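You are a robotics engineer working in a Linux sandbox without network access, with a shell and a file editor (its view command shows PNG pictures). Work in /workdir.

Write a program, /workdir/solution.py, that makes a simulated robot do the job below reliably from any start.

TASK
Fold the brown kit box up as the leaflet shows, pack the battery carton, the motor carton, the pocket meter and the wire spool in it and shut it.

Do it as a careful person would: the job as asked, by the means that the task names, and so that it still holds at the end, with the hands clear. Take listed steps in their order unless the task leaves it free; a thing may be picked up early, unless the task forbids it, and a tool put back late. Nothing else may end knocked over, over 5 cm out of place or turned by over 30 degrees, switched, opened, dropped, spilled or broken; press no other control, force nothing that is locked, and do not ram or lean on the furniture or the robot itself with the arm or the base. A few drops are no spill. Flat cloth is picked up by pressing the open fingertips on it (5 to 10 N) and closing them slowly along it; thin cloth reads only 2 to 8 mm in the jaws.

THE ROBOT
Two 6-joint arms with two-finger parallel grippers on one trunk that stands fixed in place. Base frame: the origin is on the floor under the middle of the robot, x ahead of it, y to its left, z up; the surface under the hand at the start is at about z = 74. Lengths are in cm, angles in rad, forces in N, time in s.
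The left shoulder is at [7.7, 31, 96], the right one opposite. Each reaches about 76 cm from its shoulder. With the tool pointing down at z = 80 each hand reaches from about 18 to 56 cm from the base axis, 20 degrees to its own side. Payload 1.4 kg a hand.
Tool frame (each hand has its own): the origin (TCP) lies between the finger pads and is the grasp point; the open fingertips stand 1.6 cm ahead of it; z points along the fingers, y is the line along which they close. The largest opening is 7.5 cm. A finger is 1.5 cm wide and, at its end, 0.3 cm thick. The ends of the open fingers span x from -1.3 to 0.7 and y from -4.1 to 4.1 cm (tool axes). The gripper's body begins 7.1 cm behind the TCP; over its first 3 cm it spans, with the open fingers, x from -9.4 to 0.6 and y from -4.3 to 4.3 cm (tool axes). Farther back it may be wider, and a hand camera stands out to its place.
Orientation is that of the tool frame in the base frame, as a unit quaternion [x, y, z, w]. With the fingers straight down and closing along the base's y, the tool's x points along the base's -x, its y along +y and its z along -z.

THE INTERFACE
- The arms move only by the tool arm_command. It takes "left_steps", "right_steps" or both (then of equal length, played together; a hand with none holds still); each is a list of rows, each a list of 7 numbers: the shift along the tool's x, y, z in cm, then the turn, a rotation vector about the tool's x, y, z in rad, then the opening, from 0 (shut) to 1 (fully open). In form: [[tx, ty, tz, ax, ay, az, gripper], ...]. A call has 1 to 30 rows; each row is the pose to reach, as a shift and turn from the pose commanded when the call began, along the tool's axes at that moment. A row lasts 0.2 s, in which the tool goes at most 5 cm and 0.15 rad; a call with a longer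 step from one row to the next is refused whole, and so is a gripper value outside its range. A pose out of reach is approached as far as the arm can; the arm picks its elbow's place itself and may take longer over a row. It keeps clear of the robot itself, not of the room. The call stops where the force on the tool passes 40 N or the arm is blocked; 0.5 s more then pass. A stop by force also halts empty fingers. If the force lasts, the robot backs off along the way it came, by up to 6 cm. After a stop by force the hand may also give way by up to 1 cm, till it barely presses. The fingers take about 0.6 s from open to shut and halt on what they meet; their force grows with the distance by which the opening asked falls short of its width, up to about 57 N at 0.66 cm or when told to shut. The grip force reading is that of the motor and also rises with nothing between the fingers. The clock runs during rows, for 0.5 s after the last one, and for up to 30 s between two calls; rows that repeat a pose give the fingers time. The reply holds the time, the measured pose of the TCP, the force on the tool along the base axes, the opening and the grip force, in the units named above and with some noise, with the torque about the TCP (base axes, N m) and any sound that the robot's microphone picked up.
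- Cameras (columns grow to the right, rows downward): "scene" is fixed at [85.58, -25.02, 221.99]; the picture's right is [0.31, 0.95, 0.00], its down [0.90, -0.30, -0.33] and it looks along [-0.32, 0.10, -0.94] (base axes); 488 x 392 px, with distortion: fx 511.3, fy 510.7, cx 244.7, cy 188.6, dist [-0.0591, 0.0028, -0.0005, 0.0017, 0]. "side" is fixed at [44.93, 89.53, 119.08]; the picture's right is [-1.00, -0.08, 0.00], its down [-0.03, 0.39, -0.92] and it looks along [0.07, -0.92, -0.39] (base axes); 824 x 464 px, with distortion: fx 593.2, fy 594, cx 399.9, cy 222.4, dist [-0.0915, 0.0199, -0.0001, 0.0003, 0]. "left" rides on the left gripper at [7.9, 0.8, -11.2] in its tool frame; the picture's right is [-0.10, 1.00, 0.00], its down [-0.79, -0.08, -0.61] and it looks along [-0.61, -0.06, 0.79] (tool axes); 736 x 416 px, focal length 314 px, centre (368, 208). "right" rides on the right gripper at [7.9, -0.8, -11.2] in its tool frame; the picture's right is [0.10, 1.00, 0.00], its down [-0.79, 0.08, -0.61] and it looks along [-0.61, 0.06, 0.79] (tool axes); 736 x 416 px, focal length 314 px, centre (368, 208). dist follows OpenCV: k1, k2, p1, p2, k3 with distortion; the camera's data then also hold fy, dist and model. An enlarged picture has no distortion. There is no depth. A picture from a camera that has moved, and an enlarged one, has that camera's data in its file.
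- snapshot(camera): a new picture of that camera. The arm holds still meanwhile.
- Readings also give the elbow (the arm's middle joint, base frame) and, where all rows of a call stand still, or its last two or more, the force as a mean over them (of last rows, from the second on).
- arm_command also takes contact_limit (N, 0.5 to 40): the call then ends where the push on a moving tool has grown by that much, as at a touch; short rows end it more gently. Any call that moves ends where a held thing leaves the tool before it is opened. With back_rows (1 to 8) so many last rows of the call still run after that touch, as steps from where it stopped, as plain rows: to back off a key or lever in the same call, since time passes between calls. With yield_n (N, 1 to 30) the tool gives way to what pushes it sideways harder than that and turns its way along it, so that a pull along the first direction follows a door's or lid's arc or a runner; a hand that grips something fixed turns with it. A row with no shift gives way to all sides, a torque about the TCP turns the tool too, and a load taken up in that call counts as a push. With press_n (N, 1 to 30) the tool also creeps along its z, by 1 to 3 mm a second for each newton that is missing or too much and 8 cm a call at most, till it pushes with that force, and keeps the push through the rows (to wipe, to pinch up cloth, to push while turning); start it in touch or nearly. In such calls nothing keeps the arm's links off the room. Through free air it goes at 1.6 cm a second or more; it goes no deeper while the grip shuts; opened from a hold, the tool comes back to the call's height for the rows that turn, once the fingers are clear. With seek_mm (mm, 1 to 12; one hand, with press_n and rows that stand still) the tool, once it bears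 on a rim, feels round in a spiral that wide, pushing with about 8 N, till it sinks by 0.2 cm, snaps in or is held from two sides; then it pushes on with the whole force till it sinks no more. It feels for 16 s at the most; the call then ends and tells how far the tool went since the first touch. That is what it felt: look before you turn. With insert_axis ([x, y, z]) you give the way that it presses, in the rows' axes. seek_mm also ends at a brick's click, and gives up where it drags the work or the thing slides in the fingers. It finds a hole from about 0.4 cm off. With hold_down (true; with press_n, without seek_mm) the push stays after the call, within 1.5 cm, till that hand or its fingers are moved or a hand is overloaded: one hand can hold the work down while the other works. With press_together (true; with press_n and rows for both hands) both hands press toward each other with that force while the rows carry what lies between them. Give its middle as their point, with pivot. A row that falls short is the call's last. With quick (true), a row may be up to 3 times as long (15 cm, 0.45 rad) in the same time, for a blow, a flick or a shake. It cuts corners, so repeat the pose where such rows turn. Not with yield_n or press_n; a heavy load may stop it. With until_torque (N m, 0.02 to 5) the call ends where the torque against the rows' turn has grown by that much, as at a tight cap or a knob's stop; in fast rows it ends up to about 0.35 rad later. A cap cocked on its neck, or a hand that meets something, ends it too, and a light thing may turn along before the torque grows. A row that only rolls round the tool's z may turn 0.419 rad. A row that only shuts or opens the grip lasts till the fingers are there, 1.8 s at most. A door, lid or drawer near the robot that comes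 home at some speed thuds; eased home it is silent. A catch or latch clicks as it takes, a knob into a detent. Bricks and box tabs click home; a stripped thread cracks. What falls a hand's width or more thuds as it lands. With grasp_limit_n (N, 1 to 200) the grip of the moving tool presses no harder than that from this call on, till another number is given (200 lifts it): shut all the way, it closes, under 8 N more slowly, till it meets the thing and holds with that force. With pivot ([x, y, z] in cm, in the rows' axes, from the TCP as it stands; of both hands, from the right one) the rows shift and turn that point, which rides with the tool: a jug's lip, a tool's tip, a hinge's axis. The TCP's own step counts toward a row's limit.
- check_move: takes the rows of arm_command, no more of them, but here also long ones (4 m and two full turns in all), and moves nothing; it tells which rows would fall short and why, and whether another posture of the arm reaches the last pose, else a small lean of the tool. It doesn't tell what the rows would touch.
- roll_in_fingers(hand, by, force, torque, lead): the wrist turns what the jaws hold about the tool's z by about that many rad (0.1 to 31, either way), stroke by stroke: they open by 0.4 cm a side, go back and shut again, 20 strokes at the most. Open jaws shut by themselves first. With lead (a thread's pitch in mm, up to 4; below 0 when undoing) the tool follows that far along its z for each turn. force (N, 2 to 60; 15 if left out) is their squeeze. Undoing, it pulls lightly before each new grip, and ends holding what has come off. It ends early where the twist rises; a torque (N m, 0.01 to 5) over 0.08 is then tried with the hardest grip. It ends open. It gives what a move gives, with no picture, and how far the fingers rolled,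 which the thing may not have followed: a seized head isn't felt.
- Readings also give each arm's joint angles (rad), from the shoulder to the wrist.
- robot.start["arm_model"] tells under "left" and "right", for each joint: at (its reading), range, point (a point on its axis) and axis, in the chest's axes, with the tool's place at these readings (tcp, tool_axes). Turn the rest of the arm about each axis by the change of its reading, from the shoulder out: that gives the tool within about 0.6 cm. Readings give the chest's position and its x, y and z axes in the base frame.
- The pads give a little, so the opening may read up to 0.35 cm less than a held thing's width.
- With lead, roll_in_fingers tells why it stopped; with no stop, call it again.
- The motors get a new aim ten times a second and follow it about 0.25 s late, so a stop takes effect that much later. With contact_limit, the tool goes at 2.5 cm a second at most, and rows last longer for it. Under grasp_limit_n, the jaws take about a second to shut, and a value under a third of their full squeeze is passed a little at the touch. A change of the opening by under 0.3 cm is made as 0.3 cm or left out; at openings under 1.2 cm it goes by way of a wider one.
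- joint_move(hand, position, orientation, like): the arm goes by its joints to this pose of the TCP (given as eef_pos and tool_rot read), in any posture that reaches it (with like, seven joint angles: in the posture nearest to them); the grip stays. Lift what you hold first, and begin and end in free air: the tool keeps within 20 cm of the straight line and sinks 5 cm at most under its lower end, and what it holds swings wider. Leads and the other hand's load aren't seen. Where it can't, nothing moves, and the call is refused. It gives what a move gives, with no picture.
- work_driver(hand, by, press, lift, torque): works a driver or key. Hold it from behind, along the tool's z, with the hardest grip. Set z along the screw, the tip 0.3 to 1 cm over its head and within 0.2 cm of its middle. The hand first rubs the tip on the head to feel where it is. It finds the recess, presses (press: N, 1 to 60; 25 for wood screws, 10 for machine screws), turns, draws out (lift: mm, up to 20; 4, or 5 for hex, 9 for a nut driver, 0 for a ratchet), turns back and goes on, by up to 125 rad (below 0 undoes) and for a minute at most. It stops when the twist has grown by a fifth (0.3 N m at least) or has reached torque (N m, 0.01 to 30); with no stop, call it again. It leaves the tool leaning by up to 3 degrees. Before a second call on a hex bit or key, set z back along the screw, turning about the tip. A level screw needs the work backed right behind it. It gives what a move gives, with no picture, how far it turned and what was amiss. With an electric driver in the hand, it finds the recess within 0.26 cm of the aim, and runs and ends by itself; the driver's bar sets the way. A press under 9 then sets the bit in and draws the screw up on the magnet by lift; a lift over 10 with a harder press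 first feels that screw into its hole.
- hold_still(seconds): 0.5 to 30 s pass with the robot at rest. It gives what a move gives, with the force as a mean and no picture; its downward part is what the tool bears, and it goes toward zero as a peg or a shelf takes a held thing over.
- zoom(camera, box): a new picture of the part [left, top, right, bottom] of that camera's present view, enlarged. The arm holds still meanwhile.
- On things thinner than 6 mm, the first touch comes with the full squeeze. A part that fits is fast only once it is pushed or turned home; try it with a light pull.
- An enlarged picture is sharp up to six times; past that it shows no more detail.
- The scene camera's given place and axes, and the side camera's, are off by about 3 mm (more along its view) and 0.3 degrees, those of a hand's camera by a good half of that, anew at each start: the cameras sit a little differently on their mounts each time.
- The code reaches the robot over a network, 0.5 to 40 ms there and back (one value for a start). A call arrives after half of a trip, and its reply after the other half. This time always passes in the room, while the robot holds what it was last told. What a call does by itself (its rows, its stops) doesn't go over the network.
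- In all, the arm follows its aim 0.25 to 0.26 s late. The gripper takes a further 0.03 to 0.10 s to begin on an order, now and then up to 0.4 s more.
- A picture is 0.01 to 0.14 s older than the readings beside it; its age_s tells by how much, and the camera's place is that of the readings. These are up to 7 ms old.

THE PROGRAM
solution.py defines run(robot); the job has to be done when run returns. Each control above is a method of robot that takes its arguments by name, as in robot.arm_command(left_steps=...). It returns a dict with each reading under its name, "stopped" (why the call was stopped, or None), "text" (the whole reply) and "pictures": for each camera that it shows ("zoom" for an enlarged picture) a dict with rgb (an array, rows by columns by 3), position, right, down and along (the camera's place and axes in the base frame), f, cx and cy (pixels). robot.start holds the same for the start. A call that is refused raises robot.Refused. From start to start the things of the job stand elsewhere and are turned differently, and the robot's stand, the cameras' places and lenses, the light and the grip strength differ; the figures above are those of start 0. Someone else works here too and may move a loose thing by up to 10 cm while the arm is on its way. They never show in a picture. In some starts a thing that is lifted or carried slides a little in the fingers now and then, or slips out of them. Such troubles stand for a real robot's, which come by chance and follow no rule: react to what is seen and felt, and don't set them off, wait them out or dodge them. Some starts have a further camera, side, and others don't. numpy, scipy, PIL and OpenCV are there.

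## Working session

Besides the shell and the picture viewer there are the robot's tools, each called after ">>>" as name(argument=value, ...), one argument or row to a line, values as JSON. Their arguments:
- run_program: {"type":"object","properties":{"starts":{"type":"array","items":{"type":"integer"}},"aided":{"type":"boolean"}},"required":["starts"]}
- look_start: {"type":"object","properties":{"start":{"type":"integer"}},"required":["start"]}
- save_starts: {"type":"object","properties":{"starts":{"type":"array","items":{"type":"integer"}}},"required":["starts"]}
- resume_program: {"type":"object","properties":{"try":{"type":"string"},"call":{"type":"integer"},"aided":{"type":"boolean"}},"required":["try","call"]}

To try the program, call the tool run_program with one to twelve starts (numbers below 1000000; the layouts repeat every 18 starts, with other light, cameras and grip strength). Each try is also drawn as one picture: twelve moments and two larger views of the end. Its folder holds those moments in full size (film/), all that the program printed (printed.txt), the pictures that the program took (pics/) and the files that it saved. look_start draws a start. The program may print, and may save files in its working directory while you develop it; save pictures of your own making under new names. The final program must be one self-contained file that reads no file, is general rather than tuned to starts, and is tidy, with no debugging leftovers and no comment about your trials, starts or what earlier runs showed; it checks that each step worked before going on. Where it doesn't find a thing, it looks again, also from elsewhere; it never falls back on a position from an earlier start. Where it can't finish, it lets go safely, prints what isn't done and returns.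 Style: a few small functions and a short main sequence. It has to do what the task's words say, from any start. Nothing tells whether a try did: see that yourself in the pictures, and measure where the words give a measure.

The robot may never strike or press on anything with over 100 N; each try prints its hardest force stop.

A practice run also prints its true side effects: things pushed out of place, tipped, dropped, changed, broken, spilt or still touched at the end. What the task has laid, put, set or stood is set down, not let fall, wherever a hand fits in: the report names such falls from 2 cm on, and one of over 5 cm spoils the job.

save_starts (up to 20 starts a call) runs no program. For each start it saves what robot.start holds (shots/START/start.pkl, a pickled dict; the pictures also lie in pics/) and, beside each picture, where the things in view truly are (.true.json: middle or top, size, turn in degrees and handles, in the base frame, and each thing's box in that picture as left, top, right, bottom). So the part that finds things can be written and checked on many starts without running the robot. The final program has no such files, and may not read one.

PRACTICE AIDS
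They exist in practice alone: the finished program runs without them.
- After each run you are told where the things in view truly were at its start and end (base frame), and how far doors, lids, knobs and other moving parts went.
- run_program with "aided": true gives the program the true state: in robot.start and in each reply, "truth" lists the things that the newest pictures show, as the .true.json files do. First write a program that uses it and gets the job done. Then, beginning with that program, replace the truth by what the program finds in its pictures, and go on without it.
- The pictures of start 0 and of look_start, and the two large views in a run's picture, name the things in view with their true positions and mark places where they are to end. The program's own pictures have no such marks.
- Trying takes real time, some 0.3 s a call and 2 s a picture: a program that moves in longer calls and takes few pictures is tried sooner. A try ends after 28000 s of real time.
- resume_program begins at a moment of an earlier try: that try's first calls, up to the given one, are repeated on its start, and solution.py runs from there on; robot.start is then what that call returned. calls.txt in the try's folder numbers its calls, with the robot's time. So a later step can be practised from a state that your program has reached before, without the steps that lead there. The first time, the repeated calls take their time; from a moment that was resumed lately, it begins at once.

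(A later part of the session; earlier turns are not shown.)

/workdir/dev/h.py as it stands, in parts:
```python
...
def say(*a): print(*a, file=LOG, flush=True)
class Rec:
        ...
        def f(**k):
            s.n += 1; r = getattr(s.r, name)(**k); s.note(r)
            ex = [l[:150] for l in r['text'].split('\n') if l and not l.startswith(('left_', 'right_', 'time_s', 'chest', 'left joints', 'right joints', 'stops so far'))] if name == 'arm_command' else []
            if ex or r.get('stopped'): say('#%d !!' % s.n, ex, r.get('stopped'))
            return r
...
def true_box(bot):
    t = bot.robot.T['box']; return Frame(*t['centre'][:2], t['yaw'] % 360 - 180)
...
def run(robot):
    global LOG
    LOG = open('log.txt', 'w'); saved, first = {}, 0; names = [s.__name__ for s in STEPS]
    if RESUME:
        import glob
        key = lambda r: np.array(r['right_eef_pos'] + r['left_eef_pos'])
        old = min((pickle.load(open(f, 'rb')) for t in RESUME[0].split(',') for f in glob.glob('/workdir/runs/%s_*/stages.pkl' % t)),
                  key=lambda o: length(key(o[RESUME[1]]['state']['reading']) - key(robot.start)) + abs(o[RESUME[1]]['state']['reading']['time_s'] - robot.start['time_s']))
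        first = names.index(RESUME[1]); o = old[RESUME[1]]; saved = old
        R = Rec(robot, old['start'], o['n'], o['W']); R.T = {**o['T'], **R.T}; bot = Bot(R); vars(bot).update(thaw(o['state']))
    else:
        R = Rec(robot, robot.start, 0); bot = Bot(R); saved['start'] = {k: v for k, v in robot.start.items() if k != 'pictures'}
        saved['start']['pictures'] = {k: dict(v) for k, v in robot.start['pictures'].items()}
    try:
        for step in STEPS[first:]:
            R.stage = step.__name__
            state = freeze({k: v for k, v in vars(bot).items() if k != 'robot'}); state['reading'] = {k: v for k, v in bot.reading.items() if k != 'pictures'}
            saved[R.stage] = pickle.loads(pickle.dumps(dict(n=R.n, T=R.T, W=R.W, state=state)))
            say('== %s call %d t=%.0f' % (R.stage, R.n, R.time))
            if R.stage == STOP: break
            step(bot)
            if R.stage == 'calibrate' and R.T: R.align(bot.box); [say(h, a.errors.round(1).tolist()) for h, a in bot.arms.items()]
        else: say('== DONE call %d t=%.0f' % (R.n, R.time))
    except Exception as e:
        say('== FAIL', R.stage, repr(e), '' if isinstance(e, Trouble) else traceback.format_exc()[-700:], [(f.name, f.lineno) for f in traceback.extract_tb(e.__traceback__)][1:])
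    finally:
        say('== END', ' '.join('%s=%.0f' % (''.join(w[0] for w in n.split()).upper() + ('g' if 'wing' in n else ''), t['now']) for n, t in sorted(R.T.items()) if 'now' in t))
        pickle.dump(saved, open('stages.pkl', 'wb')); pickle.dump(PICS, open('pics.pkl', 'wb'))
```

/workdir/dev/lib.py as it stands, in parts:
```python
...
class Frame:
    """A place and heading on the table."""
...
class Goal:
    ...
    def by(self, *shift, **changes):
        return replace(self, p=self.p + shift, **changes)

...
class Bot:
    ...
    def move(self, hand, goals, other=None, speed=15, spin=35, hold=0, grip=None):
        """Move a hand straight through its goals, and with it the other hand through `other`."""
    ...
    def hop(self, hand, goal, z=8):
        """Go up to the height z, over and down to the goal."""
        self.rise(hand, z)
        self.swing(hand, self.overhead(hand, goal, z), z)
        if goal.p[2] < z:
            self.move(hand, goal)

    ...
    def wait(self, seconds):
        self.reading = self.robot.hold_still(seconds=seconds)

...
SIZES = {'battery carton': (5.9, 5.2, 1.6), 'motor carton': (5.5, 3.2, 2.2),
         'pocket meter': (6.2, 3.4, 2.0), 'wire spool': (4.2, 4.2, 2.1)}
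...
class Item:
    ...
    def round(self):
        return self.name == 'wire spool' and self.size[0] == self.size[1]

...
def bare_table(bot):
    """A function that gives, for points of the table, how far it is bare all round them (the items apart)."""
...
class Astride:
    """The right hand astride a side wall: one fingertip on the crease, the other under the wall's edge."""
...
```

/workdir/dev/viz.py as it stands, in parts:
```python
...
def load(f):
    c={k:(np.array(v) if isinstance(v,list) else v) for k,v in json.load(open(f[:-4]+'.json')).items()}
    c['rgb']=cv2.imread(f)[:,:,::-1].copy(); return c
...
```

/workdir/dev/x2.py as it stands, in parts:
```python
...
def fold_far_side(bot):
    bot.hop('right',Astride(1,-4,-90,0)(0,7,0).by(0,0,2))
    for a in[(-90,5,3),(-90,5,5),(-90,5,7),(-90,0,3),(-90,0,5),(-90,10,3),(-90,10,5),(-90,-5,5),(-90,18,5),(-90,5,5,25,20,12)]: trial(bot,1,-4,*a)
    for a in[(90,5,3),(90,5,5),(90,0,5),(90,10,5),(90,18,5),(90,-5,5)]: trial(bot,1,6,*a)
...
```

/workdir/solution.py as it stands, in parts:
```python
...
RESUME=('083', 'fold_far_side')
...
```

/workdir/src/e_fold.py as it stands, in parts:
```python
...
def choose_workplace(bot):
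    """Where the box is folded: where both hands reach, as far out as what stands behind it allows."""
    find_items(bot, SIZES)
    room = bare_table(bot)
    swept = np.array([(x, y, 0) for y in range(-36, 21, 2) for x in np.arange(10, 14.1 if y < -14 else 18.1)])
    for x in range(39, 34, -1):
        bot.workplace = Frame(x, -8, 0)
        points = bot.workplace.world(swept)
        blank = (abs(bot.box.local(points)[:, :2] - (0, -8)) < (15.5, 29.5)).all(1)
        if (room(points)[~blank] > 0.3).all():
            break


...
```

```bash
cd /workdir; cat dev/k3.py; echo ------; cat dev/k4.py
```

```text
def carry(b,x,y,yaw):
    C=b.C;b.move(left=C.by(0,0,.4));b.O=np.array([x,y,74.]);b.RB=rz(yaw)
    b.move(left=[C.by(0,0,.4),C,b.H],v=10,w=.5,hold=1);b.rep('carried','left')
def lidang(b,d=(39,17)):
    if b.r.G is not None or 'lid' not in b.truth(): return d
    T=b.truth();v=(np.array(T['lid']['pivot'])-b.O)@b.RB;return np.degrees(np.arctan2(v[2]-.14,-v[1]-9.15)),T['lid']['now']
def wing(b,sx,bw,l,top=152,tau=15):
    h='right';u=dr(bw+l);n=dr(bw+l+90)
    def at(t,gap=0,M=0,back=0):
        w=sx*X*np.cos(t*D)+n*np.sin(t*D);z=-(u*np.cos(tau*D)+w*np.sin(tau*D));x=-w*np.cos(tau*D)+u*np.sin(tau*D)
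        return G(lidpt(bw,l,13.5)+sx*8.23*X+2.5*w-back*z,np.array([x,np.cross(z,x),z]).T,gap/7.5,M=M*np.cross(sx*X,n))
    t0=0 if sx>0 else 20;P=at(t0,7,0,3.8);b.move(right=[P.by(*(-sx*5*n)),P,at(t0,7)] if sx>0 else [at(80,4,0,5.5).by(*n),at(50,4,0,5.5).by(*n),P,at(t0,7)]);go(b,h,'grip',[at(t0,1.5),at(t0)],200,3);b.zoom('side',b.O+b.RB@lidpt(bw,l,12),25)
    for ts in((30,45,60,75,90),(105,120,135,top)): go(b,h,'t%d'%ts[-1],[at(t,0,35) for t in ts],w=.6);b.rep('','left')
    wait(b,3);b.zoom('side',b.O+b.RB@lidpt(bw,l,12),25)
    b.move(right=[at(135,0,25),at(115,0,10),at(95),at(92,2.5)],hold=2);go(b,h,'out',at(92,2.5,0,5.5))
    return at
def flap(b,bw,l,top=100,tau=20):
    h='right'
    def at(t,gap=0,M=0,back=0,drop=0):
        e=bw+l-drop;w=dr(e+t);z=-(w*np.cos(tau*D)-X*np.sin(tau*D));x=-(X*np.cos(tau*D)+w*np.sin(tau*D))
        return G(lidpt(bw-drop/2,l-drop/2,17.35)+1.3*w-back*z,np.array([x,np.cross(z,x),z]).T,gap/7.5,M=-M*X)
    return at
def doflap(b,at):
    h='right';b.move(right=[at(0,5,0,4.5),at(0,5)]);go(b,h,'grip',at(0),200,3)
    for ts in((10,20,30),(45,60,75),(90,100)): go(b,h,'t%d'%ts[-1],[at(t,0,35,0,t/5) for t in ts],w=.6)
    wait(b,3);b.zoom('side',b.O+b.RB@[0,-15,12],25)
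    b.move(right=[at(80,0,20,0,16),at(55,0,0,0,5),at(50,3,0,0,5)],hold=2);go(b,h,'out',at(50,3,0,4.5,5))
def main(robot):
    b=upto170(robot);carry(b,40,1,-28);a=lidang(b);b.say(a)
    wing(b,1,*a);carry(b,41,0,-12);a=lidang(b);b.say(a);wing(b,-1,*a);a=lidang(b);doflap(b,flap(b,*a));b.zoom('side',b.O+b.RB@[0,-10,10],30)
------
def heard(b): return str([l for l in b.last['text'].split('\n') if 'eard' in l])
def pushA(bw,l,u,lean,gap=0,N=None,FB=0,x=-1):
    N=30/(u+4.8*np.cos(l*D)*(l<30)) if N is None else N
    return G(lidpt(bw,l,u,.3)+x*X,rx(lean)@DOWN,gap/7.5,N*dr(bw+l+90)+FB*Y,(.1,gap/2,1.8),-FB*gap*np.sin(lean*D)*-X)
def stop(y,z,lean,gap,F): return G((0,y,z),rx(-lean)@DOWN,gap/7.5,-F*Y,(.1,gap/2,1.8))
def vee(l,N,FB,gap=7.3,zB=3.2):
    B=np.array([0,-9.29,zB]);O=lidpt(90,l,0,.2);d=dr(90+l);k=(O-B)@d;u=-k+np.sqrt(k*k-(O-B)@(O-B)+gap*gap);e=O+u*d-B
    FA=N*dr(180+l)
    return G(B-X,rx(np.degrees(np.arctan2(e[2],e[1])))@DOWN,gap/7.5,FA+FB*Y,(.1,-gap/2,1.8),np.cross(e,FA))
def lidnow(b):
    p,R=b.pose('right');A=(p+R@[.1,3.65,1.8]-b.O)@b.RB;d=A-lidpt(90,0,0);return 90-np.degrees(np.arctan2(d[2]-.2,d[1]))
def shut(b):
    h='right';H=b.H;pic=lambda:b.zoom('side',b.O+b.RB@[0,0,7],22)
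    b.move(right=[G((-2,-33,20),rx(25)@DOWN),G((-2,-32,12),rx(55)@DOWN),pushA(24,16,15,62,N=0)])
    for gs in([(30,22,13,62),(38,24,10,62),(47,24,8,60),(57,24,6.5,58)],[(67,23,5.5,58),(77,23,5.3,60,3),(86,24,5.2,62,6),(90,26,5.2,64,7.3,3)]):
        gs=[pushA(*g) for g in gs];b.move(right=gs,left=H.but(F=-14*Z-gs[-1].F[1]*Y,M=140*X),v=8);b.rep('r',h,'left')
    go(b,h,'vee',vee(32,2.5,3),v=3);pic()
    S=lambda F:stop(9.3,3.7,60,2.4,F)
    go(b,'left','roll',[stop(9.3,.9,0,.9,3),stop(9.3,.9,0,2.4,4),stop(9.3,3.5,10,2.4,4),S(4)],v=4)
    b.move(right=[vee(l,3,3) for l in(40,48,56,64)],left=S(5),v=4,w=.3,hold=1);b.rep('c %.0f'%lidnow(b),h,'left');pic()
    horn=lambda y,z,F:G((0,y,z),rx(-17)@DOWN,0,-F*Y,(.1,-.3,1.8))
    b.move(left=S(0).by(0,1,0),right=vee(64,3,1),v=4)
    go(b,'left','horn %.0f'%lidnow(b),[stop(13,4.5,60,2,0),horn(13,8.3,0)]);pic()
    b.move(left=[horn(10.3,8.3,0),horn(9,8.3,3),horn(7.2,8.3,7)],right=vee(65,4,5),v=3,hold=2);b.rep('tuck %.0f'%lidnow(b),h,'left');pic()
    for l,N,y,z in((75,8,7.8,5.9),(83,13,8.3,5.7)):
        b.move(right=vee(l,N,5),left=horn(y,z,6),v=3,w=.2,hold=2);b.rep('down %.0f'%lidnow(b)+heard(b),h,'left');pic()
    b.move(left=[horn(12,6,0),horn(12,10,0)],right=vee(85,10,1));b.rep('off %.0f'%lidnow(b)+heard(b),h)
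    P=G((0,7,5.1),rx(-17)@DOWN,0);b.move(left=[P.by(0,0,4),P,P.but(F=-12*Z)],v=4,hold=3);b.rep('press'+heard(b),'left');wait(b,5);pic()
    b.move(right=vee(88,0,0).by(0,-6,6),left=[P,P.by(0,5,6)]);wait(b,5);b.rep('end');pic()
def main(robot):
    b=upto201(robot);shut(b)
```

```bash
cd /workdir; python3 - <<'E'
import re
s=open('B').read()
s=s.replace("""print(f.split('/')[1],pickle.load(open(f,'rb'))[a[2]]['n'])""","""print(f.split('/')[1],pickle.load(open(f,'rb')).get(a[2],{}).get('n'))""")
open('B','w').write(s)
s=open('dev/h.py').read()
s=s.replace("""old = min((pickle.load(open(f, 'rb')) for t in RESUME[0].split(',') for f in glob.glob('/workdir/runs/%s_*/stages.pkl' % t)),""","""old = min((o for t in RESUME[0].split(',') for f in glob.glob('/workdir/runs/%s_*/stages.pkl' % t) for o in [pickle.load(open(f, 'rb'))] if RESUME[1] in o),""")
open('dev/h.py','w').write(s)
s=open('src/e_fold.py').read()
s=s.replace("""    room = bare_table(bot)
    shelf = [Frame(x, bot.workplace.y + 38, 0) for x in np.arange(54.5, 24, -7.3)]
    shelf = [place for place in shelf if room(place.origin) > 3][:len(SIZES)]
""","""    shelf = [Frame(x, bot.workplace.y + 38, 0) for x in (55, 48, 41, 34)]
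""")
open('src/e_fold.py','w').write(s)
E
X=x2 ./B none 083 fold_far_side
```

```text
083_start10 167
083_start3 None
083_start11 166
```

>>> resume_program(
  try="083_start10",
  call=167,
  aided=true,
)

```text
start 10: the program ran to its end; ended at 243 s after 0 calls; force stops 0; side effects: none; picture: runs/085_start10/film.png
truly, at the start (base frame, cm): brown kit box middle [40.9, -27.3, 74.1], turned -150.0 degrees; battery carton middle [57.0, 2.2, 74.8], turned -44.0 degrees; brown kit box inside top [41.0, -27.4, 74.3], turned -150.0 degrees; motor carton middle [30.0, 5.4, 75.1], turned 64.0 degrees; pocket meter middle [39.5, 2.7, 75.0], turned -92.0 degrees; wire spool middle [48.7, 20.9, 75.0], turned 106.0 degrees; brown kit box wall top middle [33.8, -14.8, 74.1], turned to -0.0 degrees (shut 90.0, open 0.0); brown kit box inner wall middle [32.5, -12.5, 74.1], turned to 0.0 degrees (shut 90.0, open 0.0); brown kit box front wall middle [35.2, -17.2, 74.1], turned to -0.0 degrees (shut 90.0, open 0.0); brown kit box right front ear middle [25.5, -22.6, 74.1], turned to -0.0 degrees (shut 90.0, open 0.0); brown kit box right side middle [31.4, -32.8, 74.1], turned to 0.0 degrees (shut 90.0, open 0.0); brown kit box left front ear middle [44.7, -11.6, 74.1], turned to -0.0 degrees (shut 90.0, open 0.0); brown kit box left side middle [50.5, -21.7, 74.1], turned to 0.0 degrees (shut 90.0, open 0.0); brown kit box back wall middle [46.7, -37.3, 74.1], turned to -0.0 degrees (shut 90.0, open 0.0); brown kit box right back ear middle [37.1, -42.7, 74.1], turned to 0.0 degrees (shut 90.0, open 0.0); brown kit box left back ear middle [56.3, -31.7, 74.1], turned to 0.0 degrees (shut 90.0, open 0.0)
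truly, at the end (base frame, cm): brown kit box middle [40.9, -27.3, 74.1], turned -150.0 degrees; battery carton middle [31.7, 29.9, 74.8], turned 0.0 degrees; brown kit box inside top [41.0, -27.4, 74.3], turned -150.0 degrees; motor carton middle [54.3, 29.9, 75.1], turned -1.0 degrees; pocket meter middle [47.3, 30.3, 75.0], turned 0.0 degrees; wire spool middle [40.0, 29.9, 75.0], turned 130.0 degrees; brown kit box right back ear middle [37.1, -42.7, 74.1], turned to 0.0 degrees (shut 90.0, open 0.0); brown kit box right lid wing middle [43.7, -52.2, 74.1], turned to 0.0 degrees (shut 90.0, open 0.0); brown kit box right side middle [31.4, -32.8, 74.1], turned to 0.0 degrees (shut 90.0, open 0.0); brown kit box back wall middle [46.7, -37.3, 74.1], turned to -0.0 degrees (shut 90.0, open 0.0); brown kit box lid middle [52.2, -46.9, 74.1], turned to 0.0 degrees (shut 90.0, open 0.0); brown kit box right front ear middle [25.5, -22.6, 74.1], turned to -0.0 degrees (shut 90.0, open 0.0); brown kit box lid flap middle [57.5, -56.0, 74.1], turned to 0.0 degrees (shut 90.0, open 0.0); brown kit box front wall middle [35.2, -17.2, 74.1], turned to -0.0 degrees (shut 90.0, open 0.0); brown kit box left back ear middle [56.3, -31.7, 74.1], turned to 0.0 degrees (shut 90.0, open 0.0); brown kit box left lid wing middle [61.1, -42.1, 74.1], turned to 0.0 degrees (shut 90.0, open 0.0)
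truly, parts that move: brown kit box wall top turns from 90 (shut) to 0 (open) degrees: -0 at the start, -0 to -0 on the way, -0 at the end; brown kit box inner wall turns from 90 (shut) to 0 (open) degrees: 0 at the start, 0 to 0 on the way, 0 at the end; brown kit box front wall turns from 90 (shut) to 0 (open) degrees: -0 at the start, -0 to -0 on the way, -0 at the end; brown kit box right front ear turns from 90 (shut) to 0 (open) degrees: -0 at the start, -0 to -0 on the way, -0 at the end; brown kit box right side turns from 90 (shut) to 0 (open) degrees: 0 at the start, 0 to 0 on the way, 0 at the end; brown kit box left front ear turns from 90 (shut) to 0 (open) degrees: -0 at the start, -0 to -0 on the way, -0 at the end; brown kit box left side turns from 90 (shut) to 0 (open) degrees: 0 at the start, 0 to 0 on the way, 0 at the end; brown kit box back wall turns from 90 (shut) to 0 (open) degrees: -0 at the start, -0 to -0 on the way, -0 at the end
```

```bash
cd /workdir; ./V 085 "==|!!" 220 60
```

```text
--- 085_start10
== fold_far_side call 167 t=243
== FAIL fold_far_side Trouble('the right hand cannot reach [ 8.8 -4.  82. ]')  [('fold_far_side', 1285), ('hop', 332), ('swing', 305)]
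== END BW=0 FW=0 IW=0 LBE=0 LFE=0 LLWg=0 LS=0 L=0 LF=0 RBE=0 RFE=0 RLWg=0 RS=0 WT=-0
```

```bash
cd /workdir; sed -i "s/^    bot.hop('right',Astride(1,-4,-90,0)/    bot.frame=bot.box=true_box(bot);bot.hop('right',Astride(1,-4,-90,0)/" dev/x2.py; X=x2 ./B none 083 fold_far_side
```

```text
083_start10 167
083_start3 None
083_start11 166
```

>>> resume_program(
  try="083_start10",
  call=167,
  aided=true,
)

```text
start 10: the program ran to its end; ended at 443 s after 116 calls; force stops 0; side effects: none; picture: runs/086_start10/film.png
truly, at the start (base frame, cm): brown kit box middle [40.9, -27.3, 74.1], turned -150.0 degrees; battery carton middle [57.0, 2.2, 74.8], turned -44.0 degrees; brown kit box inside top [41.0, -27.4, 74.3], turned -150.0 degrees; motor carton middle [30.0, 5.4, 75.1], turned 64.0 degrees; pocket meter middle [39.5, 2.7, 75.0], turned -92.0 degrees; wire spool middle [48.7, 20.9, 75.0], turned 106.0 degrees; brown kit box wall top middle [33.8, -14.8, 74.1], turned to -0.0 degrees (shut 90.0, open 0.0); brown kit box inner wall middle [32.5, -12.5, 74.1], turned to 0.0 degrees (shut 90.0, open 0.0); brown kit box front wall middle [35.2, -17.2, 74.1], turned to -0.0 degrees (shut 90.0, open 0.0); brown kit box right front ear middle [25.5, -22.6, 74.1], turned to -0.0 degrees (shut 90.0, open 0.0); brown kit box right side middle [31.4, -32.8, 74.1], turned to 0.0 degrees (shut 90.0, open 0.0); brown kit box left front ear middle [44.7, -11.6, 74.1], turned to -0.0 degrees (shut 90.0, open 0.0); brown kit box left side middle [50.5, -21.7, 74.1], turned to 0.0 degrees (shut 90.0, open 0.0); brown kit box back wall middle [46.7, -37.3, 74.1], turned to -0.0 degrees (shut 90.0, open 0.0); brown kit box right back ear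 middle [37.1, -42.7, 74.1], turned to 0.0 degrees (shut 90.0, open 0.0); brown kit box left back ear middle [56.3, -31.7, 74.1], turned to 0.0 degrees (shut 90.0, open 0.0)
truly, at the end (base frame, cm): brown kit box middle [40.7, -27.6, 74.2], turned -152.0 degrees; battery carton middle [31.7, 29.9, 74.8], turned 0.0 degrees; brown kit box inside top [40.7, -27.7, 74.3], turned -152.0 degrees; motor carton middle [54.3, 29.9, 75.1], turned -1.0 degrees; pocket meter middle [47.3, 30.3, 75.0], turned 0.0 degrees; wire spool middle [40.0, 29.9, 75.0], turned 130.0 degrees; brown kit box left front ear middle [44.9, -12.0, 74.2], turned to 0.6 degrees (shut 90.0, open 0.0); brown kit box left side middle [50.4, -22.4, 74.2], turned to 0.0 degrees (shut 90.0, open 0.0); brown kit box front wall middle [35.2, -17.4, 74.2], turned to 0.3 degrees (shut 90.0, open 0.0); brown kit box wall top middle [33.9, -15.0, 74.2], turned to -0.1 degrees (shut 90.0, open 0.0); brown kit box inner wall middle [32.7, -12.6, 74.2], turned to -0.1 degrees (shut 90.0, open 0.0); brown kit box left back ear middle [55.8, -32.5, 74.2], turned to 0.8 degrees (shut 90.0, open 0.0); brown kit box back wall middle [46.1, -37.8, 74.2], turned to -0.0 degrees (shut 90.0, open 0.0); brown kit box right front ear middle [25.4, -22.4, 74.2], turned to 0.4 degrees (shut 90.0, open 0.0); brown kit box right side middle [30.9, -32.8, 74.2], turned to 0.1 degrees (shut 90.0, open 0.0); brown kit box right back ear middle [36.3, -42.9, 74.2], turned to 0.3 degrees (shut 90.0, open 0.0)
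truly, parts that move: brown kit box wall top turns from 90 (shut) to 0 (open) degrees: -0 at the start, -0.1 to -0 on the way, -0.1 at the end; brown kit box inner wall turns from 90 (shut) to 0 (open) degrees: 0 at the start, -0.1 to 0 on the way, -0.1 at the end; brown kit box front wall turns from 90 (shut) to 0 (open) degrees: -0 at the start, -0 to 0.9 on the way, 0.3 at the end; brown kit box right front ear turns from 90 (shut) to 0 (open) degrees: -0 at the start, -0 to 0.4 on the way, 0.4 at the end; brown kit box right side turns from 90 (shut) to 0 (open) degrees: 0 at the start, 0 to 0.1 on the way, 0.1 at the end; brown kit box left front ear turns from 90 (shut) to 0 (open) degrees: -0 at the start, -0 to 0.6 on the way, 0.6 at the end; brown kit box left side turns from 90 (shut) to 0 (open) degrees: 0 at the start, 0 to 15.1 on the way, 0 at the end; brown kit box back wall turns from 90 (shut) to 0 (open) degrees: -0 at the start, -0 to 0.2 on the way, -0 at the end
```

```bash
cd /workdir; ./V 086 "==|!!" 220 60
```

```text
--- 086_start10
== fold_far_side call 167 t=243
#175 !!  row 7 (right hand): the held thing left the tool
== T (1, -4, -90, 5, 3, 25, 26, 18) z-0.11 -0.46 [0.3 0.6 0.3] [ 0.2 -0.  -0.1] g4.49 f15 g3.55 side 0
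== T (1, -4, -90, 5, 5, 25, 26, 18) z-0.07 -0.46 [-0.2  1.1 -0. ] [ 0.6 -1.1 -0.4] g3.74 f12 g3.49 side 0
== T (1, -4, -90, 5, 7, 25, 26, 18) z-0.11 -0.40 [0.  1.5 0.2] [ 1.3 -1.9 -0.4] g3.54 f0 g3.52 side 0
== T (1, -4, -90, 0, 3, 25, 26, 18) z-0.11 -0.49 [-0.4  1.2  0.4] [-0.8  0.4 -0.1] g4.75 f17 g4.69 side 15
== T (1, -4, -90, 0, 5, 25, 26, 18) z-0.17 -0.48 [-0.4  1.   0.2] [-0.3 -0.9 -0.2] g3.94 f14 g3.66 side 0
== T (1, -4, -90, 10, 3, 25, 26, 18) z-0.09 -0.57 [-0.2  1.2  0. ] [-0.3  0.4 -0. ] g4.54 f14 g4.49 side 15
== T (1, -4, -90, 10, 5, 25, 26, 18) z-0.06 -0.50 [0.2 1.4 0.2] [ 0.7 -0.8 -0.2] g3.63 f8 g3.45 side 0
== T (1, -4, -90, -5, 5, 25, 26, 18) z-0.10 -0.49 [-1.2  1.3  0.5] [-1.4 -1.1 -0.3] g3.60 f4 g3.48 side 0
== T (1, -4, -90, 18, 5, 25, 26, 18) z-0.06 -0.50 [ 0.   1.2 -0.2] [ 0.9 -0.8 -0.4] g3.66 f8 g3.48 side 0
== T (1, -4, -90, 5, 5, 25, 20, 12) z-0.11 -0.25 [-0.5  1.4  0.2] [-0.2 -1.2 -0.4] g3.78 f11 g3.54 side 0
== T (1, 6, 90, 5, 3, 25, 26, 18) z-0.11 -0.54 [-0.1  1.4 -0.5] [ 0.1  0.4 -0.1] g4.46 f17 g4.46 side 15
#247 !!  row 2 (right hand): the held thing left the tool
== T (1, 6, 90, 5, 5, 25, 26, 18) z-0.07 -0.50 [1.7 1.2 0. ] [ 2.4 -0.5  0.2] g3.57 f6 g3.42 side 0
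== T (1, 6, 90, 0, 5, 25, 26, 18) z-0.15 -0.49 [ 1.7  1.  -0.2] [ 2.4 -0.6  0.1] g3.60 f7 g3.44 side 0
== T (1, 6, 90, 10, 5, 25, 26, 18) z-0.04 -0.43 [1.5 1.  0.2] [ 2.2 -1.   0.1] g3.67 f8 g3.48 side 0
== T (1, 6, 90, 18, 5, 25, 26, 18) z-0.00 -0.40 [1.  1.1 0.2] [ 1.4 -1.1  0.3] g3.61 f9 g3.42 side 0
== T (1, 6, 90, -5, 5, 25, 26, 18) z-0.07 -0.50 [ 2.1  1.  -0.3] [ 3.7 -0.9  0.2] g3.70 f11 g3.48 side 0
== DONE call 283 t=443
== END BW=0 FW=0 IW=0 LBE=1 LFE=1 LLWg=0 LS=0 L=0 LF=0 RBE=0 RFE=0 RLWg=0 RS=0 WT=-0
```

```bash
cd /workdir; cat > dev/x2.py <<'E'
def trial(bot,sx,y,yaw,tilt,dip,G,spin,P=26,M=25,inset=0):
    bot.frame=bot.box=true_box(bot);h='right';width=4.5+inset;J=Astride(sx,y,yaw,0)
    def jaws(*a,**k): k['inset']=k.get('inset',0)+inset;return J(*a,tilt=tilt,**k)
    bot.hop(h, jaws(-2, 7, 0, inset=1.3).by(0, 0, 0.7), .9)
    bot.move(h, [jaws(-2, 7, 2, -7, inset=1.3), jaws(-2, 7, 16, -56, inset=1.3)], speed=4)
    bot.move(h, [jaws(-2.5, span, 16, -8 * span, inset=span / 2 - 2.2-inset/2) for span in np.linspace(6.6, 4.6+inset, 6)], hold=1, grip=30)
    g1=bot.move(h, [jaws(-dip, width, P, -M-10), jaws(-dip, width, P, -M, 3.5)], hold=3, grip=G);f=bot.reading['right_finger_force']
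    S=lambda:bot.robot.T['left side' if sx>0 else 'right side']['now']
    g2=bot.move(h, [jaws(6, width, P, 12, 3.5),jaws(12, width, P, 18, 3.5)], spin=spin);s=[S()]
    for _ in range(3):
        if s[-1]>5: bot.wait(2);s.append(S())
    say('== T',(yaw,tilt,dip,G,spin,P,inset),'g%.2f f%.0f g%.2f'%(g1,f,g2),np.round(s,1))
    bot.move(h,[jaws(0,5.5,5),jaws(0,6,0).by(0,0,.7)],grip=200)
def fold_far_side(bot):
    bot.frame=bot.box=true_box(bot);bot.hop('right',Astride(1,-4,-90,0)(0,7,0).by(0,0,2))
    for G in(9,13,18,24):
        for tilt in(0,5,12):
            for dip in(1,2.5): trial(bot,1,-4,-90,tilt,dip,G,14 if dip>2 else 30)
    for tilt in(0,5,12):
        for inset in(.5,1.2): trial(bot,1,-4,-90,tilt,2,15,20,inset=inset)
STEPS=[calibrate,fold_far_side]
E
X=x2 ./B none 083 fold_far_side
```

```text
083_start10 167
083_start3 None
083_start11 166
```

>>> resume_program(
  try="083_start10",
  call=167,
  aided=true,
)

```text
start 10: the program ran to its end; ended at 293 s after 26 calls; force stops 1, the hardest at 40 N; side effects: kit box left side is still touched; picture: runs/087_start10/film.png
truly, at the start (base frame, cm): brown kit box middle [40.9, -27.3, 74.1], turned -150.0 degrees; battery carton middle [57.0, 2.2, 74.8], turned -44.0 degrees; brown kit box inside top [41.0, -27.4, 74.3], turned -150.0 degrees; motor carton middle [30.0, 5.4, 75.1], turned 64.0 degrees; pocket meter middle [39.5, 2.7, 75.0], turned -92.0 degrees; wire spool middle [48.7, 20.9, 75.0], turned 106.0 degrees; brown kit box wall top middle [33.8, -14.8, 74.1], turned to -0.0 degrees (shut 90.0, open 0.0); brown kit box inner wall middle [32.5, -12.5, 74.1], turned to 0.0 degrees (shut 90.0, open 0.0); brown kit box front wall middle [35.2, -17.2, 74.1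], turned to -0.0 degrees (shut 90.0, open 0.0); brown kit box right front ear middle [25.5, -22.6, 74.1], turned to -0.0 degrees (shut 90.0, open 0.0); brown kit box right side middle [31.4, -32.8, 74.1], turned to 0.0 degrees (shut 90.0, open 0.0); brown kit box left front ear middle [44.7, -11.6, 74.1], turned to -0.0 degrees (shut 90.0, open 0.0); brown kit box left side middle [50.5, -21.7, 74.1], turned to 0.0 degrees (shut 90.0, open 0.0); brown kit box back wall middle [46.7, -37.3, 74.1], turned to -0.0 degrees (shut 90.0, open 0.0); brown kit box right back ear middle [37.1, -42.7, 74.1], turned to 0.0 degrees (shut 90.0, open 0.0); brown kit box left back ear middle [56.3, -31.7, 74.1], turned to 0.0 degrees (shut 90.0, open 0.0)
truly, at the end (base frame, cm): brown kit box middle [41.0, -27.2, 74.1], turned -151.0 degrees; battery carton middle [31.7, 29.9, 74.8], turned 0.0 degrees; brown kit box inside top [41.1, -27.4, 74.3], turned -151.0 degrees; motor carton middle [54.3, 29.9, 75.1], turned -1.0 degrees; pocket meter middle [47.3, 30.3, 75.0], turned 0.0 degrees; wire spool middle [40.0, 29.9, 75.0], turned 130.0 degrees; brown kit box left side middle [50.7, -21.9, 74.3], turned to 3.2 degrees (shut 90.0, open 0.0); brown kit box left back ear middle [56.2, -32.1, 74.3], turned to 0.5 degrees (shut 90.0, open 0.0); brown kit box back wall middle [46.5, -37.4, 74.2], turned to 0.0 degrees (shut 90.0, open 0.0); brown kit box left front ear middle [45.1, -11.6, 74.3], turned to 0.7 degrees (shut 90.0, open 0.0); brown kit box left lid wing middle [60.8, -42.6, 74.2], turned to 0.3 degrees (shut 90.0, open 0.0); brown kit box front wall middle [35.5, -17.1, 74.2], turned to 0.3 degrees (shut 90.0, open 0.0); brown kit box lid middle [51.8, -47.1, 74.2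], turned to -0.0 degrees (shut 90.0, open 0.0); brown kit box wall top middle [34.2, -14.7, 74.2], turned to -0.0 degrees (shut 90.0, open 0.0); brown kit box right side middle [31.3, -32.5, 74.2], turned to 0.0 degrees (shut 90.0, open 0.0); brown kit box right back ear middle [36.8, -42.6, 74.2], turned to 0.2 degrees (shut 90.0, open 0.0)
truly, parts that move: brown kit box wall top turns from 90 (shut) to 0 (open) degrees: -0 at the start, -0 to -0 on the way, -0 at the end; brown kit box inner wall turns from 90 (shut) to 0 (open) degrees: 0 at the start, 0 to 0 on the way, 0 at the end; brown kit box front wall turns from 90 (shut) to 0 (open) degrees: -0 at the start, -0 to 0.4 on the way, 0.3 at the end; brown kit box right front ear turns from 90 (shut) to 0 (open) degrees: -0 at the start, -0 to -0 on the way, -0 at the end; brown kit box right side turns from 90 (shut) to 0 (open) degrees: 0 at the start, 0 to 0 on the way, 0 at the end; brown kit box left front ear turns from 90 (shut) to 0 (open) degrees: -0 at the start, -0 to 0.7 on the way, 0.7 at the end; brown kit box left side turns from 90 (shut) to 0 (open) degrees: 0 at the start, 0 to 16.7 on the way, 3.2 at the end; brown kit box back wall turns from 90 (shut) to 0 (open) degrees: -0 at the start, -0 to 0.2 on the way, 0 at the end
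```

```bash
cd /workdir; ./V 087 "==" 220 60
```

```text
--- 087_start10
== fold_far_side call 167 t=243
== T (-90, 0, 1, 9, 30, 26, 0) g4.60 f6 g3.46 [0.3]
== T (-90, 0, 2.5, 9, 14, 26, 0) g4.71 f6 g4.46 [15.3 15.3 15.3 15.3]
== T (-90, 5, 1, 9, 30, 26, 0) g4.59 f12 g4.56 [16.7 16.7 16.7 16.7]
== FAIL fold_far_side Trouble('stopped in row 2 (right hand): the force on the tool passed its limit at 40 N (the readings are from after the stop)
== END BW=0 FW=0 IW=0 LBE=0 LFE=1 LLWg=0 LS=3 L=0 LF=0 RBE=0 RFE=0 RLWg=0 RS=0 WT=-0
```

```bash
cd /workdir; ./V 087 "." 200 30
```

```text
--- 087_start10
#170 trial:1275  |r g7.20 7.7,-4.0,1.2 e0.2,0.0,0.2 F-5,3,0
#171 trial:1276  |r g7.18 7.5,-4.0,-0.2 e-0.1,0.0,-0.4 F-6,2,15
#172 trial:1277  |r g4.74 8.8,-4.2,-0.2 e0.1,-0.2,-0.5 F2,-1,14
#173 trial:1278 LS=2 |r g4.60 8.9,-4.3,-0.5 e0.0,-0.3,-0.7 F0,0,23
#174 trial:1280 LS=0 B0.2,0.0,0.0 y0 t0 |r g3.46 8.3,-4.1,-0.4 e-0.5,-0.1,-0.7 F-2,2,22
== T (-90, 0, 1, 9, 30, 26, 0) g4.60 f6 g3.46 [0.3]
#175 trial:1284  |r g6.08 8.6,-3.9,0.8 e-0.2,0.1,-0.2 F1,-1,-1
#176 trial:1275  |r g6.97 7.7,-4.0,1.2 e0.1,0.0,0.2 F-1,1,1
#177 trial:1276  |r g6.97 7.3,-4.0,-0.2 e-0.2,0.0,-0.5 F4,-2,16
#178 trial:1277  |r g4.71 8.7,-4.1,-0.2 e0.0,-0.1,-0.5 F0,0,14
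#179 trial:1278  |r g4.71 8.8,-4.1,-0.4 e0.0,-0.1,-0.7 F1,-1,23
#180 trial:1280 LS=15 |r g4.46 8.6,-4.0,-0.4 e-0.3,0.0,-0.7 F4,-1,22
#181 trial:1282 wait 
#182 trial:1282 wait 
#183 trial:1282 wait 
== T (-90, 0, 2.5, 9, 14, 26, 0) g4.71 f6 g4.46 [15.3 15.3 15.3 15.3]
#184 trial:1284 LS=2 |r g6.01 8.7,-3.9,0.9 e-0.1,0.1,0.0 F5,-2,-2
#185 trial:1275  |r g7.02 7.3,-3.9,0.7 e-0.2,0.1,-0.3 F3,0,0
#186 trial:1276  |r g7.00 7.1,-3.8,-0.1 e-0.5,0.2,-0.3 F3,-1,14
#187 trial:1277  |r g4.62 8.8,-4.0,-0.2 e0.1,0.0,-0.5 F1,1,14
#188 trial:1278 LS=4 |r g4.59 8.7,-4.0,-0.5 e-0.1,0.0,-0.8 F4,-1,22
#189 trial:1280 LS=17 |r g4.56 8.7,-3.9,-0.3 e-0.1,0.1,-0.6 F1,-2,22
#190 trial:1282 wait 
#191 trial:1282 wait 
#192 trial:1282 wait 
== T (-90, 5, 1, 9, 30, 26, 0) g4.59 f12 g4.56 [16.7 16.7 16.7 16.7]
#193 !!  row 2 (right hand): the force on the tool passed its limit at 40 N (the readings are from after the stop)
#193 trial:1284 LS=3 |r g4.17 11.4,-4.3,2.6 e0.0,0.0,0.0 F1,0,1
== FAIL fold_far_side Trouble('stopped in row 2 (right hand): the force on the tool passed its limit at 40 N (the readings are from after the stop)
== END BW=0 FW=0 IW=0 LBE=0 LFE=1 LLWg=0 LS=3 L=0 LF=0 RBE=0 RFE=0 RLWg=0 RS=0 WT=-0
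```

```bash
cd /workdir; python3 - <<'E'
s=open('dev/x2.py').read()
s=s.replace("""    for _ in range(3):
        if s[-1]>5: bot.wait(2);s.append(S())
""","")
s=s.replace("bot.move(h,[jaws(0,5.5,5),jaws(0,6,0).by(0,0,.7)],grip=200)","bot.move(h,[jaws(0,width,8,0,3.5),jaws(0,5.5,5),jaws(0,6,0).by(0,0,.7)])")
open('dev/x2.py','w').write(s)
E
X=x2 ./B none 083 fold_far_side
```

```text
083_start10 167
083_start3 None
083_start11 166
```

>>> resume_program(
  try="083_start10",
  call=167,
  aided=true,
)

```text
start 10: the program ran to its end; ended at 567 s after 183 calls; force stops 0; side effects: none; picture: runs/088_start10/film.png
truly, at the start (base frame, cm): brown kit box middle [40.9, -27.3, 74.1], turned -150.0 degrees; battery carton middle [57.0, 2.2, 74.8], turned -44.0 degrees; brown kit box inside top [41.0, -27.4, 74.3], turned -150.0 degrees; motor carton middle [30.0, 5.4, 75.1], turned 64.0 degrees; pocket meter middle [39.5, 2.7, 75.0], turned -92.0 degrees; wire spool middle [48.7, 20.9, 75.0], turned 106.0 degrees; brown kit box wall top middle [33.8, -14.8, 74.1], turned to -0.0 degrees (shut 90.0, open 0.0); brown kit box inner wall middle [32.5, -12.5, 74.1], turned to 0.0 degrees (shut 90.0, open 0.0); brown kit box front wall middle [35.2, -17.2, 74.1], turned to -0.0 degrees (shut 90.0, open 0.0); brown kit box right front ear middle [25.5, -22.6, 74.1], turned to -0.0 degrees (shut 90.0, open 0.0); brown kit box right side middle [31.4, -32.8, 74.1], turned to 0.0 degrees (shut 90.0, open 0.0); brown kit box left front ear middle [44.7, -11.6, 74.1], turned to -0.0 degrees (shut 90.0, open 0.0); brown kit box left side middle [50.5, -21.7, 74.1], turned to 0.0 degrees (shut 90.0, open 0.0); brown kit box back wall middle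 [46.7, -37.3, 74.1], turned to -0.0 degrees (shut 90.0, open 0.0); brown kit box right back ear middle [37.1, -42.7, 74.1], turned to 0.0 degrees (shut 90.0, open 0.0); brown kit box left back ear middle [56.3, -31.7, 74.1], turned to 0.0 degrees (shut 90.0, open 0.0)
truly, at the end (base frame, cm): brown kit box middle [39.4, -28.3, 74.1], turned -159.0 degrees; battery carton middle [31.7, 29.9, 74.8], turned 0.0 degrees; brown kit box inside top [39.4, -28.5, 74.3], turned -159.0 degrees; motor carton middle [54.3, 29.9, 75.1], turned -1.0 degrees; pocket meter middle [47.3, 30.3, 75.0], turned 0.0 degrees; wire spool middle [40.0, 29.9, 75.0], turned 130.0 degrees; brown kit box left side middle [49.6, -24.3, 74.7], turned to 13.1 degrees (shut 90.0, open 0.0); brown kit box left back ear middle [53.8, -35.1, 74.7], turned to 0.4 degrees (shut 90.0, open 0.0); brown kit box back wall middle [43.6, -39.1, 74.2], turned to 0.0 degrees (shut 90.0, open 0.0); brown kit box left front ear middle [45.4, -13.4, 74.7], turned to -0.1 degrees (shut 90.0, open 0.0); brown kit box front wall middle [35.2, -17.5, 74.2], turned to 0.4 degrees (shut 90.0, open 0.0); brown kit box left lid wing middle [57.1, -46.1, 74.2], turned to 0.1 degrees (shut 90.0, open 0.0); brown kit box wall top middle [34.2, -15.0, 74.2], turned to -0.1 degrees (shut 90.0, open 0.0); brown kit box lid middle [47.6, -49.4, 74.2], turned to -0.0 degrees (shut 90.0, open 0.0); brown kit box right side middle [29.1, -32.3, 74.2], turned to 0.2 degrees (shut 90.0, open 0.0); brown kit box right back ear middle [33.2, -43.1, 74.2], turned to 0.3 degrees (shut 90.0, open 0.0)
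truly, parts that move: brown kit box wall top turns from 90 (shut) to 0 (open) degrees: -0 at the start, -0.1 to -0 on the way, -0.1 at the end; brown kit box inner wall turns from 90 (shut) to 0 (open) degrees: 0 at the start, -0.1 to 0 on the way, -0.1 at the end; brown kit box front wall turns from 90 (shut) to 0 (open) degrees: -0 at the start, -0 to 0.6 on the way, 0.4 at the end; brown kit box right front ear turns from 90 (shut) to 0 (open) degrees: -0 at the start, -0 to -0 on the way, -0 at the end; brown kit box right side turns from 90 (shut) to 0 (open) degrees: 0 at the start, 0 to 0.2 on the way, 0.2 at the end; brown kit box left front ear turns from 90 (shut) to 0 (open) degrees: -0 at the start, -0.1 to 0.4 on the way, -0.1 at the end; brown kit box left side turns from 90 (shut) to 0 (open) degrees: 0 at the start, 0 to 29.7 on the way, 13.1 at the end; brown kit box back wall turns from 90 (shut) to 0 (open) degrees: -0 at the start, -0 to 0.3 on the way, 0 at the end
```

```bash
cd /workdir; ./V 088 "==" 220 60
```

```text
--- 088_start10
== fold_far_side call 167 t=243
== T (-90, 0, 1, 9, 30, 26, 0) g4.47 f12 g4.47 [14.8]
== T (-90, 0, 2.5, 9, 14, 26, 0) g4.54 f12 g4.51 [15.4]
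== T (-90, 5, 1, 9, 30, 26, 0) g4.59 f11 g4.56 [15.7]
== T (-90, 5, 2.5, 9, 14, 26, 0) g4.42 f12 g4.42 [16.9]
== T (-90, 12, 1, 9, 30, 26, 0) g4.28 f20 g4.28 [17.1]
== T (-90, 12, 2.5, 9, 14, 26, 0) g4.58 f12 g4.54 [17.7]
== T (-90, 0, 1, 13, 30, 26, 0) g4.63 f16 g4.59 [19.5]
== T (-90, 0, 2.5, 13, 14, 26, 0) g4.63 f16 g4.60 [20.5]
== T (-90, 5, 1, 13, 30, 26, 0) g4.63 f15 g4.59 [20.5]
== T (-90, 5, 2.5, 13, 14, 26, 0) g4.59 f14 g4.54 [20.8]
== T (-90, 12, 1, 13, 30, 26, 0) g4.60 f16 g4.58 [21.6]
== T (-90, 12, 2.5, 13, 14, 26, 0) g4.60 f9 g4.58 [22.6]
== T (-90, 0, 1, 18, 30, 26, 0) g4.81 f16 g4.63 [23.8]
== T (-90, 0, 2.5, 18, 14, 26, 0) g4.77 f17 g4.56 [24.1]
== T (-90, 5, 1, 18, 30, 26, 0) g4.67 f16 g4.54 [24.5]
== T (-90, 5, 2.5, 18, 14, 26, 0) g4.68 f15 g4.53 [25.1]
== T (-90, 12, 1, 18, 30, 26, 0) g4.58 f16 g4.51 [25.6]
== T (-90, 12, 2.5, 18, 14, 26, 0) g4.59 f15 g4.51 [25.8]
== T (-90, 0, 1, 24, 30, 26, 0) g4.53 f22 g4.49 [26.4]
== T (-90, 0, 2.5, 24, 14, 26, 0) g4.56 f22 g4.44 [24.4]
== T (-90, 5, 1, 24, 30, 26, 0) g4.54 f20 g4.42 [23.7]
== T (-90, 5, 2.5, 24, 14, 26, 0) g4.54 f22 g4.44 [24.3]
== T (-90, 12, 1, 24, 30, 26, 0) g4.54 f20 g4.39 [24.7]
== T (-90, 12, 2.5, 24, 14, 26, 0) g4.51 f20 g4.37 [27.2]
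== T (-90, 0, 2, 15, 20, 26, 0.5) g5.21 f16 g5.12 [27.9]
== T (-90, 0, 2, 15, 20, 26, 1.2) g5.56 f16 g5.46 [28.6]
== T (-90, 5, 2, 15, 20, 26, 0.5) g5.16 f16 g5.07 [28.5]
== T (-90, 5, 2, 15, 20, 26, 1.2) g5.62 f10 g5.47 [29.3]
== T (-90, 12, 2, 15, 20, 26, 0.5) g5.12 f12 g4.60 [29.4]
== T (-90, 12, 2, 15, 20, 26, 1.2) g5.50 f12 g5.17 [29.7]
== DONE call 350 t=568
== END BW=0 FW=0 IW=0 LBE=0 LFE=0 LLWg=0 LS=13 L=0 LF=0 RBE=0 RFE=0 RLWg=0 RS=0 WT=-0
```

```bash
cd /workdir; grep -n "TIP\b.*=\|class G\|def __init__\|def move\|def cur\|def but\|def by" dev/base2.py | cut -c1-220; ./V 083_start11 "raise_side|leave|fold_far|==" 150 42 | tail -42; grep -v "^ *$" runs/080*/printed.txt | tail -32 | cut -c1-230
```

```text
20:    def __init__(s,model,h,cal):
50:TIP=np.array([.1,0,1.8])
51:class G:
53:    def __init__(s,p,R,g=0,F=(0,0,0),off=TIP,M=(0,0,0)): s.p=np.array(p,float);s.R=R;s.g=g;s.F=np.array(F,float);s.off=np.array(off,float);s.M=np.array(M,float)
54:    def but(s,**k): o=G(s.p,s.R,s.g,s.F,s.off,s.M);o.__dict__.update({a:np.array(v,float) for a,v in k.items()});return o
55:    def by(s,*d,**k): return s.but(p=s.p+d,**k)
58:    def __init__(s,robot,cal,model=None):
66:    def cur(s,h,off=None):
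75:    def move(s,v=15,w=0.6,hold=0,opts={},**goals):
#182 raise_side:980  |r g4.44 8.8,-3.6,0.1 e0.0,0.4,-0.2 F-1,-1,25
#183 raise_side:981 LS=23 |r g4.41 8.7,-3.8,0.1 e-0.2,0.2,-0.2 F-1,0,22
#184 raise_side:982 LS=38 |r g4.38 8.7,-3.9,0.0 e-0.2,0.1,-0.3 F-2,0,18
#185 raise_side:984 wait 
#186 raise_side:985 LS=17 |r g5.37 8.9,-3.8,0.4 e0.1,0.2,0.1 F-5,-2,7
#187 raise_side:986 LS=13 |r g4.38 9.0,-3.6,0.2 e0.1,0.4,-0.1 F0,0,22
#188 raise_side:989 LS=58 |r g4.23 8.6,-3.9,0.1 e-0.2,0.1,-0.2 F-3,0,14
#189 raise_side:984 wait 
#190 raise_side:985 LS=30 |r g5.39 8.8,-3.7,0.3 e0.0,0.3,0.0 F-4,-1,8
#191 raise_side:986  |r g4.03 8.8,-3.4,0.2 e-0.1,0.6,-0.1 F1,-2,22
#192 raise_side:989 LS=79 |r g3.65 8.5,-3.7,0.0 e-0.3,0.3,-0.2 F-3,0,14
#193 raise_side:984 wait 
#194 raise_side:985 LS=43 |r g5.45 8.8,-3.6,0.3 e-0.1,0.4,0.0 F2,2,7
#195 raise_side:986 LS=63 B0.2,0.2,0.0 y1 t0 |r g1.97 7.8,-3.4,0.2 e-1.1,0.6,-0.1 F2,2,21
#196 raise_side:991 LS=53 |r g2.93 8.8,-3.6,0.3 e-0.1,0.4,0.0 F-2,1,10
#197 raise_side:992 LS=89 B0.3,0.2,0.0 y1 t0 |r g0.20 8.8,-3.5,0.2 e-0.1,0.5,-0.1 F1,0,14
#198 raise_side:994 LS=120 B0.2,0.0,0.2 y1 t1 |r g0.26 8.5,-3.6,0.1 e-0.3,0.4,-0.2 F3,3,13
#199 raise_side:995 wait  B0.2,0.0,0.2 y1 t1
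#200 raise_side:996 LS=90 B0.2,0.0,0.0 y1 t0 |r g0.20 8.7,-3.7,0.3 e-0.2,0.3,0.0 F-3,0,8
#201 fold_far_sid:1010 LS=78 b~2 B0.2,0.0,0.3 y1 t1 |r g0.20 8.8,-3.7,0.8 e-0.1,0.3,0.2 F-4,-3,2
#202 fold_far_sid:1012 BW=-2 b~3 B0.5,-0.2,0.3 y0 t2 |r g0.20 8.9,-3.8,0.9 e0.1,0.2,0.3 F-9,-5,2
#203 fold_far_sid:1013 FW=2 b~3 B0.5,-0.2,0.4 y0 t2 |r g0.20 9.0,-3.7,1.0 e0.1,0.3,0.4 F-10,-6,4
#204 fold_far_sid:1013  b~3 B0.5,-0.2,0.4 y0 t2 |r g0.20 9.0,-3.8,1.0 e0.1,0.2,0.4 F-7,-4,4
#205 fold_far_sid:1014  b~3 B0.5,-0.2,0.4 y0 t2 |r g0.20 9.0,-3.7,0.9 e0.2,0.3,0.6 F1,0,4
#206 leave_side:1001 BW=0 LS=68 B0.2,-0.2,0.0 y1 t0 |r g2.99 8.6,-4.2,5.0 e-0.2,-0.2,-0.7 F8,4,-2
== fold_near_side call 206 t=312
#210 raise_side:976  |r g6.99 -7.5,6.1,7.3 e0.0,0.1,0.3 F-1,0,1
#211 raise_side:976  |r g6.99 -7.3,6.3,2.1 e0.2,0.3,0.3 F-1,0,2
#212 raise_side:977  |r g6.99 -7.4,6.0,1.0 e0.2,0.0,-0.1 F1,2,-2
#213 raise_side:978  |r g6.99 -7.7,5.9,0.2 e-0.1,-0.1,-0.1 F1,0,16
#214 raise_side:979  |r g4.70 -9.0,5.9,0.1 e-0.2,-0.1,-0.1 F0,-3,15
#215 raise_side:980  |r g4.61 -9.1,5.9,0.0 e-0.3,-0.1,-0.2 F-1,-1,25
#216 raise_side:981 RS=23 |r g4.49 -8.8,5.8,0.2 e0.1,-0.2,-0.1 F-3,-2,24
#218 raise_side:982 RS=3 B-0.2,0.1,0.4 y1 t3 |r g3.31 -8.9,5.6,-0.1 e0.0,-0.4,-0.4 F-4,-1,18
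#218 raise_side:982  B-0.2,0.1,0.4 y1 t3 |r g3.31 -8.9,5.6,-0.1 e0.0,-0.4,-0.4 F-4,-1,18
#219 raise_side:984 wait  B-0.2,0.1,0.4 y1 t3
#220 raise_side:985  |r g5.34 -9.4,5.7,0.3 e-0.6,-0.3,0.0 F-3,-3,11
#221 raise_side:986  B-0.2,0.1,0.4 y1 t2 |r g2.20 -8.9,5.7,0.1 e-0.1,-0.3,-0.2 F-1,-1,23
#222 raise_side:991  B0.0,0.0,0.4 y1 t2 |r g3.19 -9.3,5.5,0.2 e-0.5,-0.5,-0.1 F-3,0,16
#223 raise_side:992 RS=5 B-0.3,0.2,0.0 y1 t0 |r g2.29 -10.4,5.7,2.4 e0.0,0.0,0.0 F1,-1,1
== FAIL fold_near_side Trouble('stopped in row 4 (right hand): the force on the tool passed its limit at 40 N (the readings are from after the stop)
== END BW=0 FW=1 IW=0 LBE=0 LFE=0 LLWg=0 LS=67 L=0 LF=0 RBE=1 RFE=1 RLWg=0 RS=5 WT=0
```

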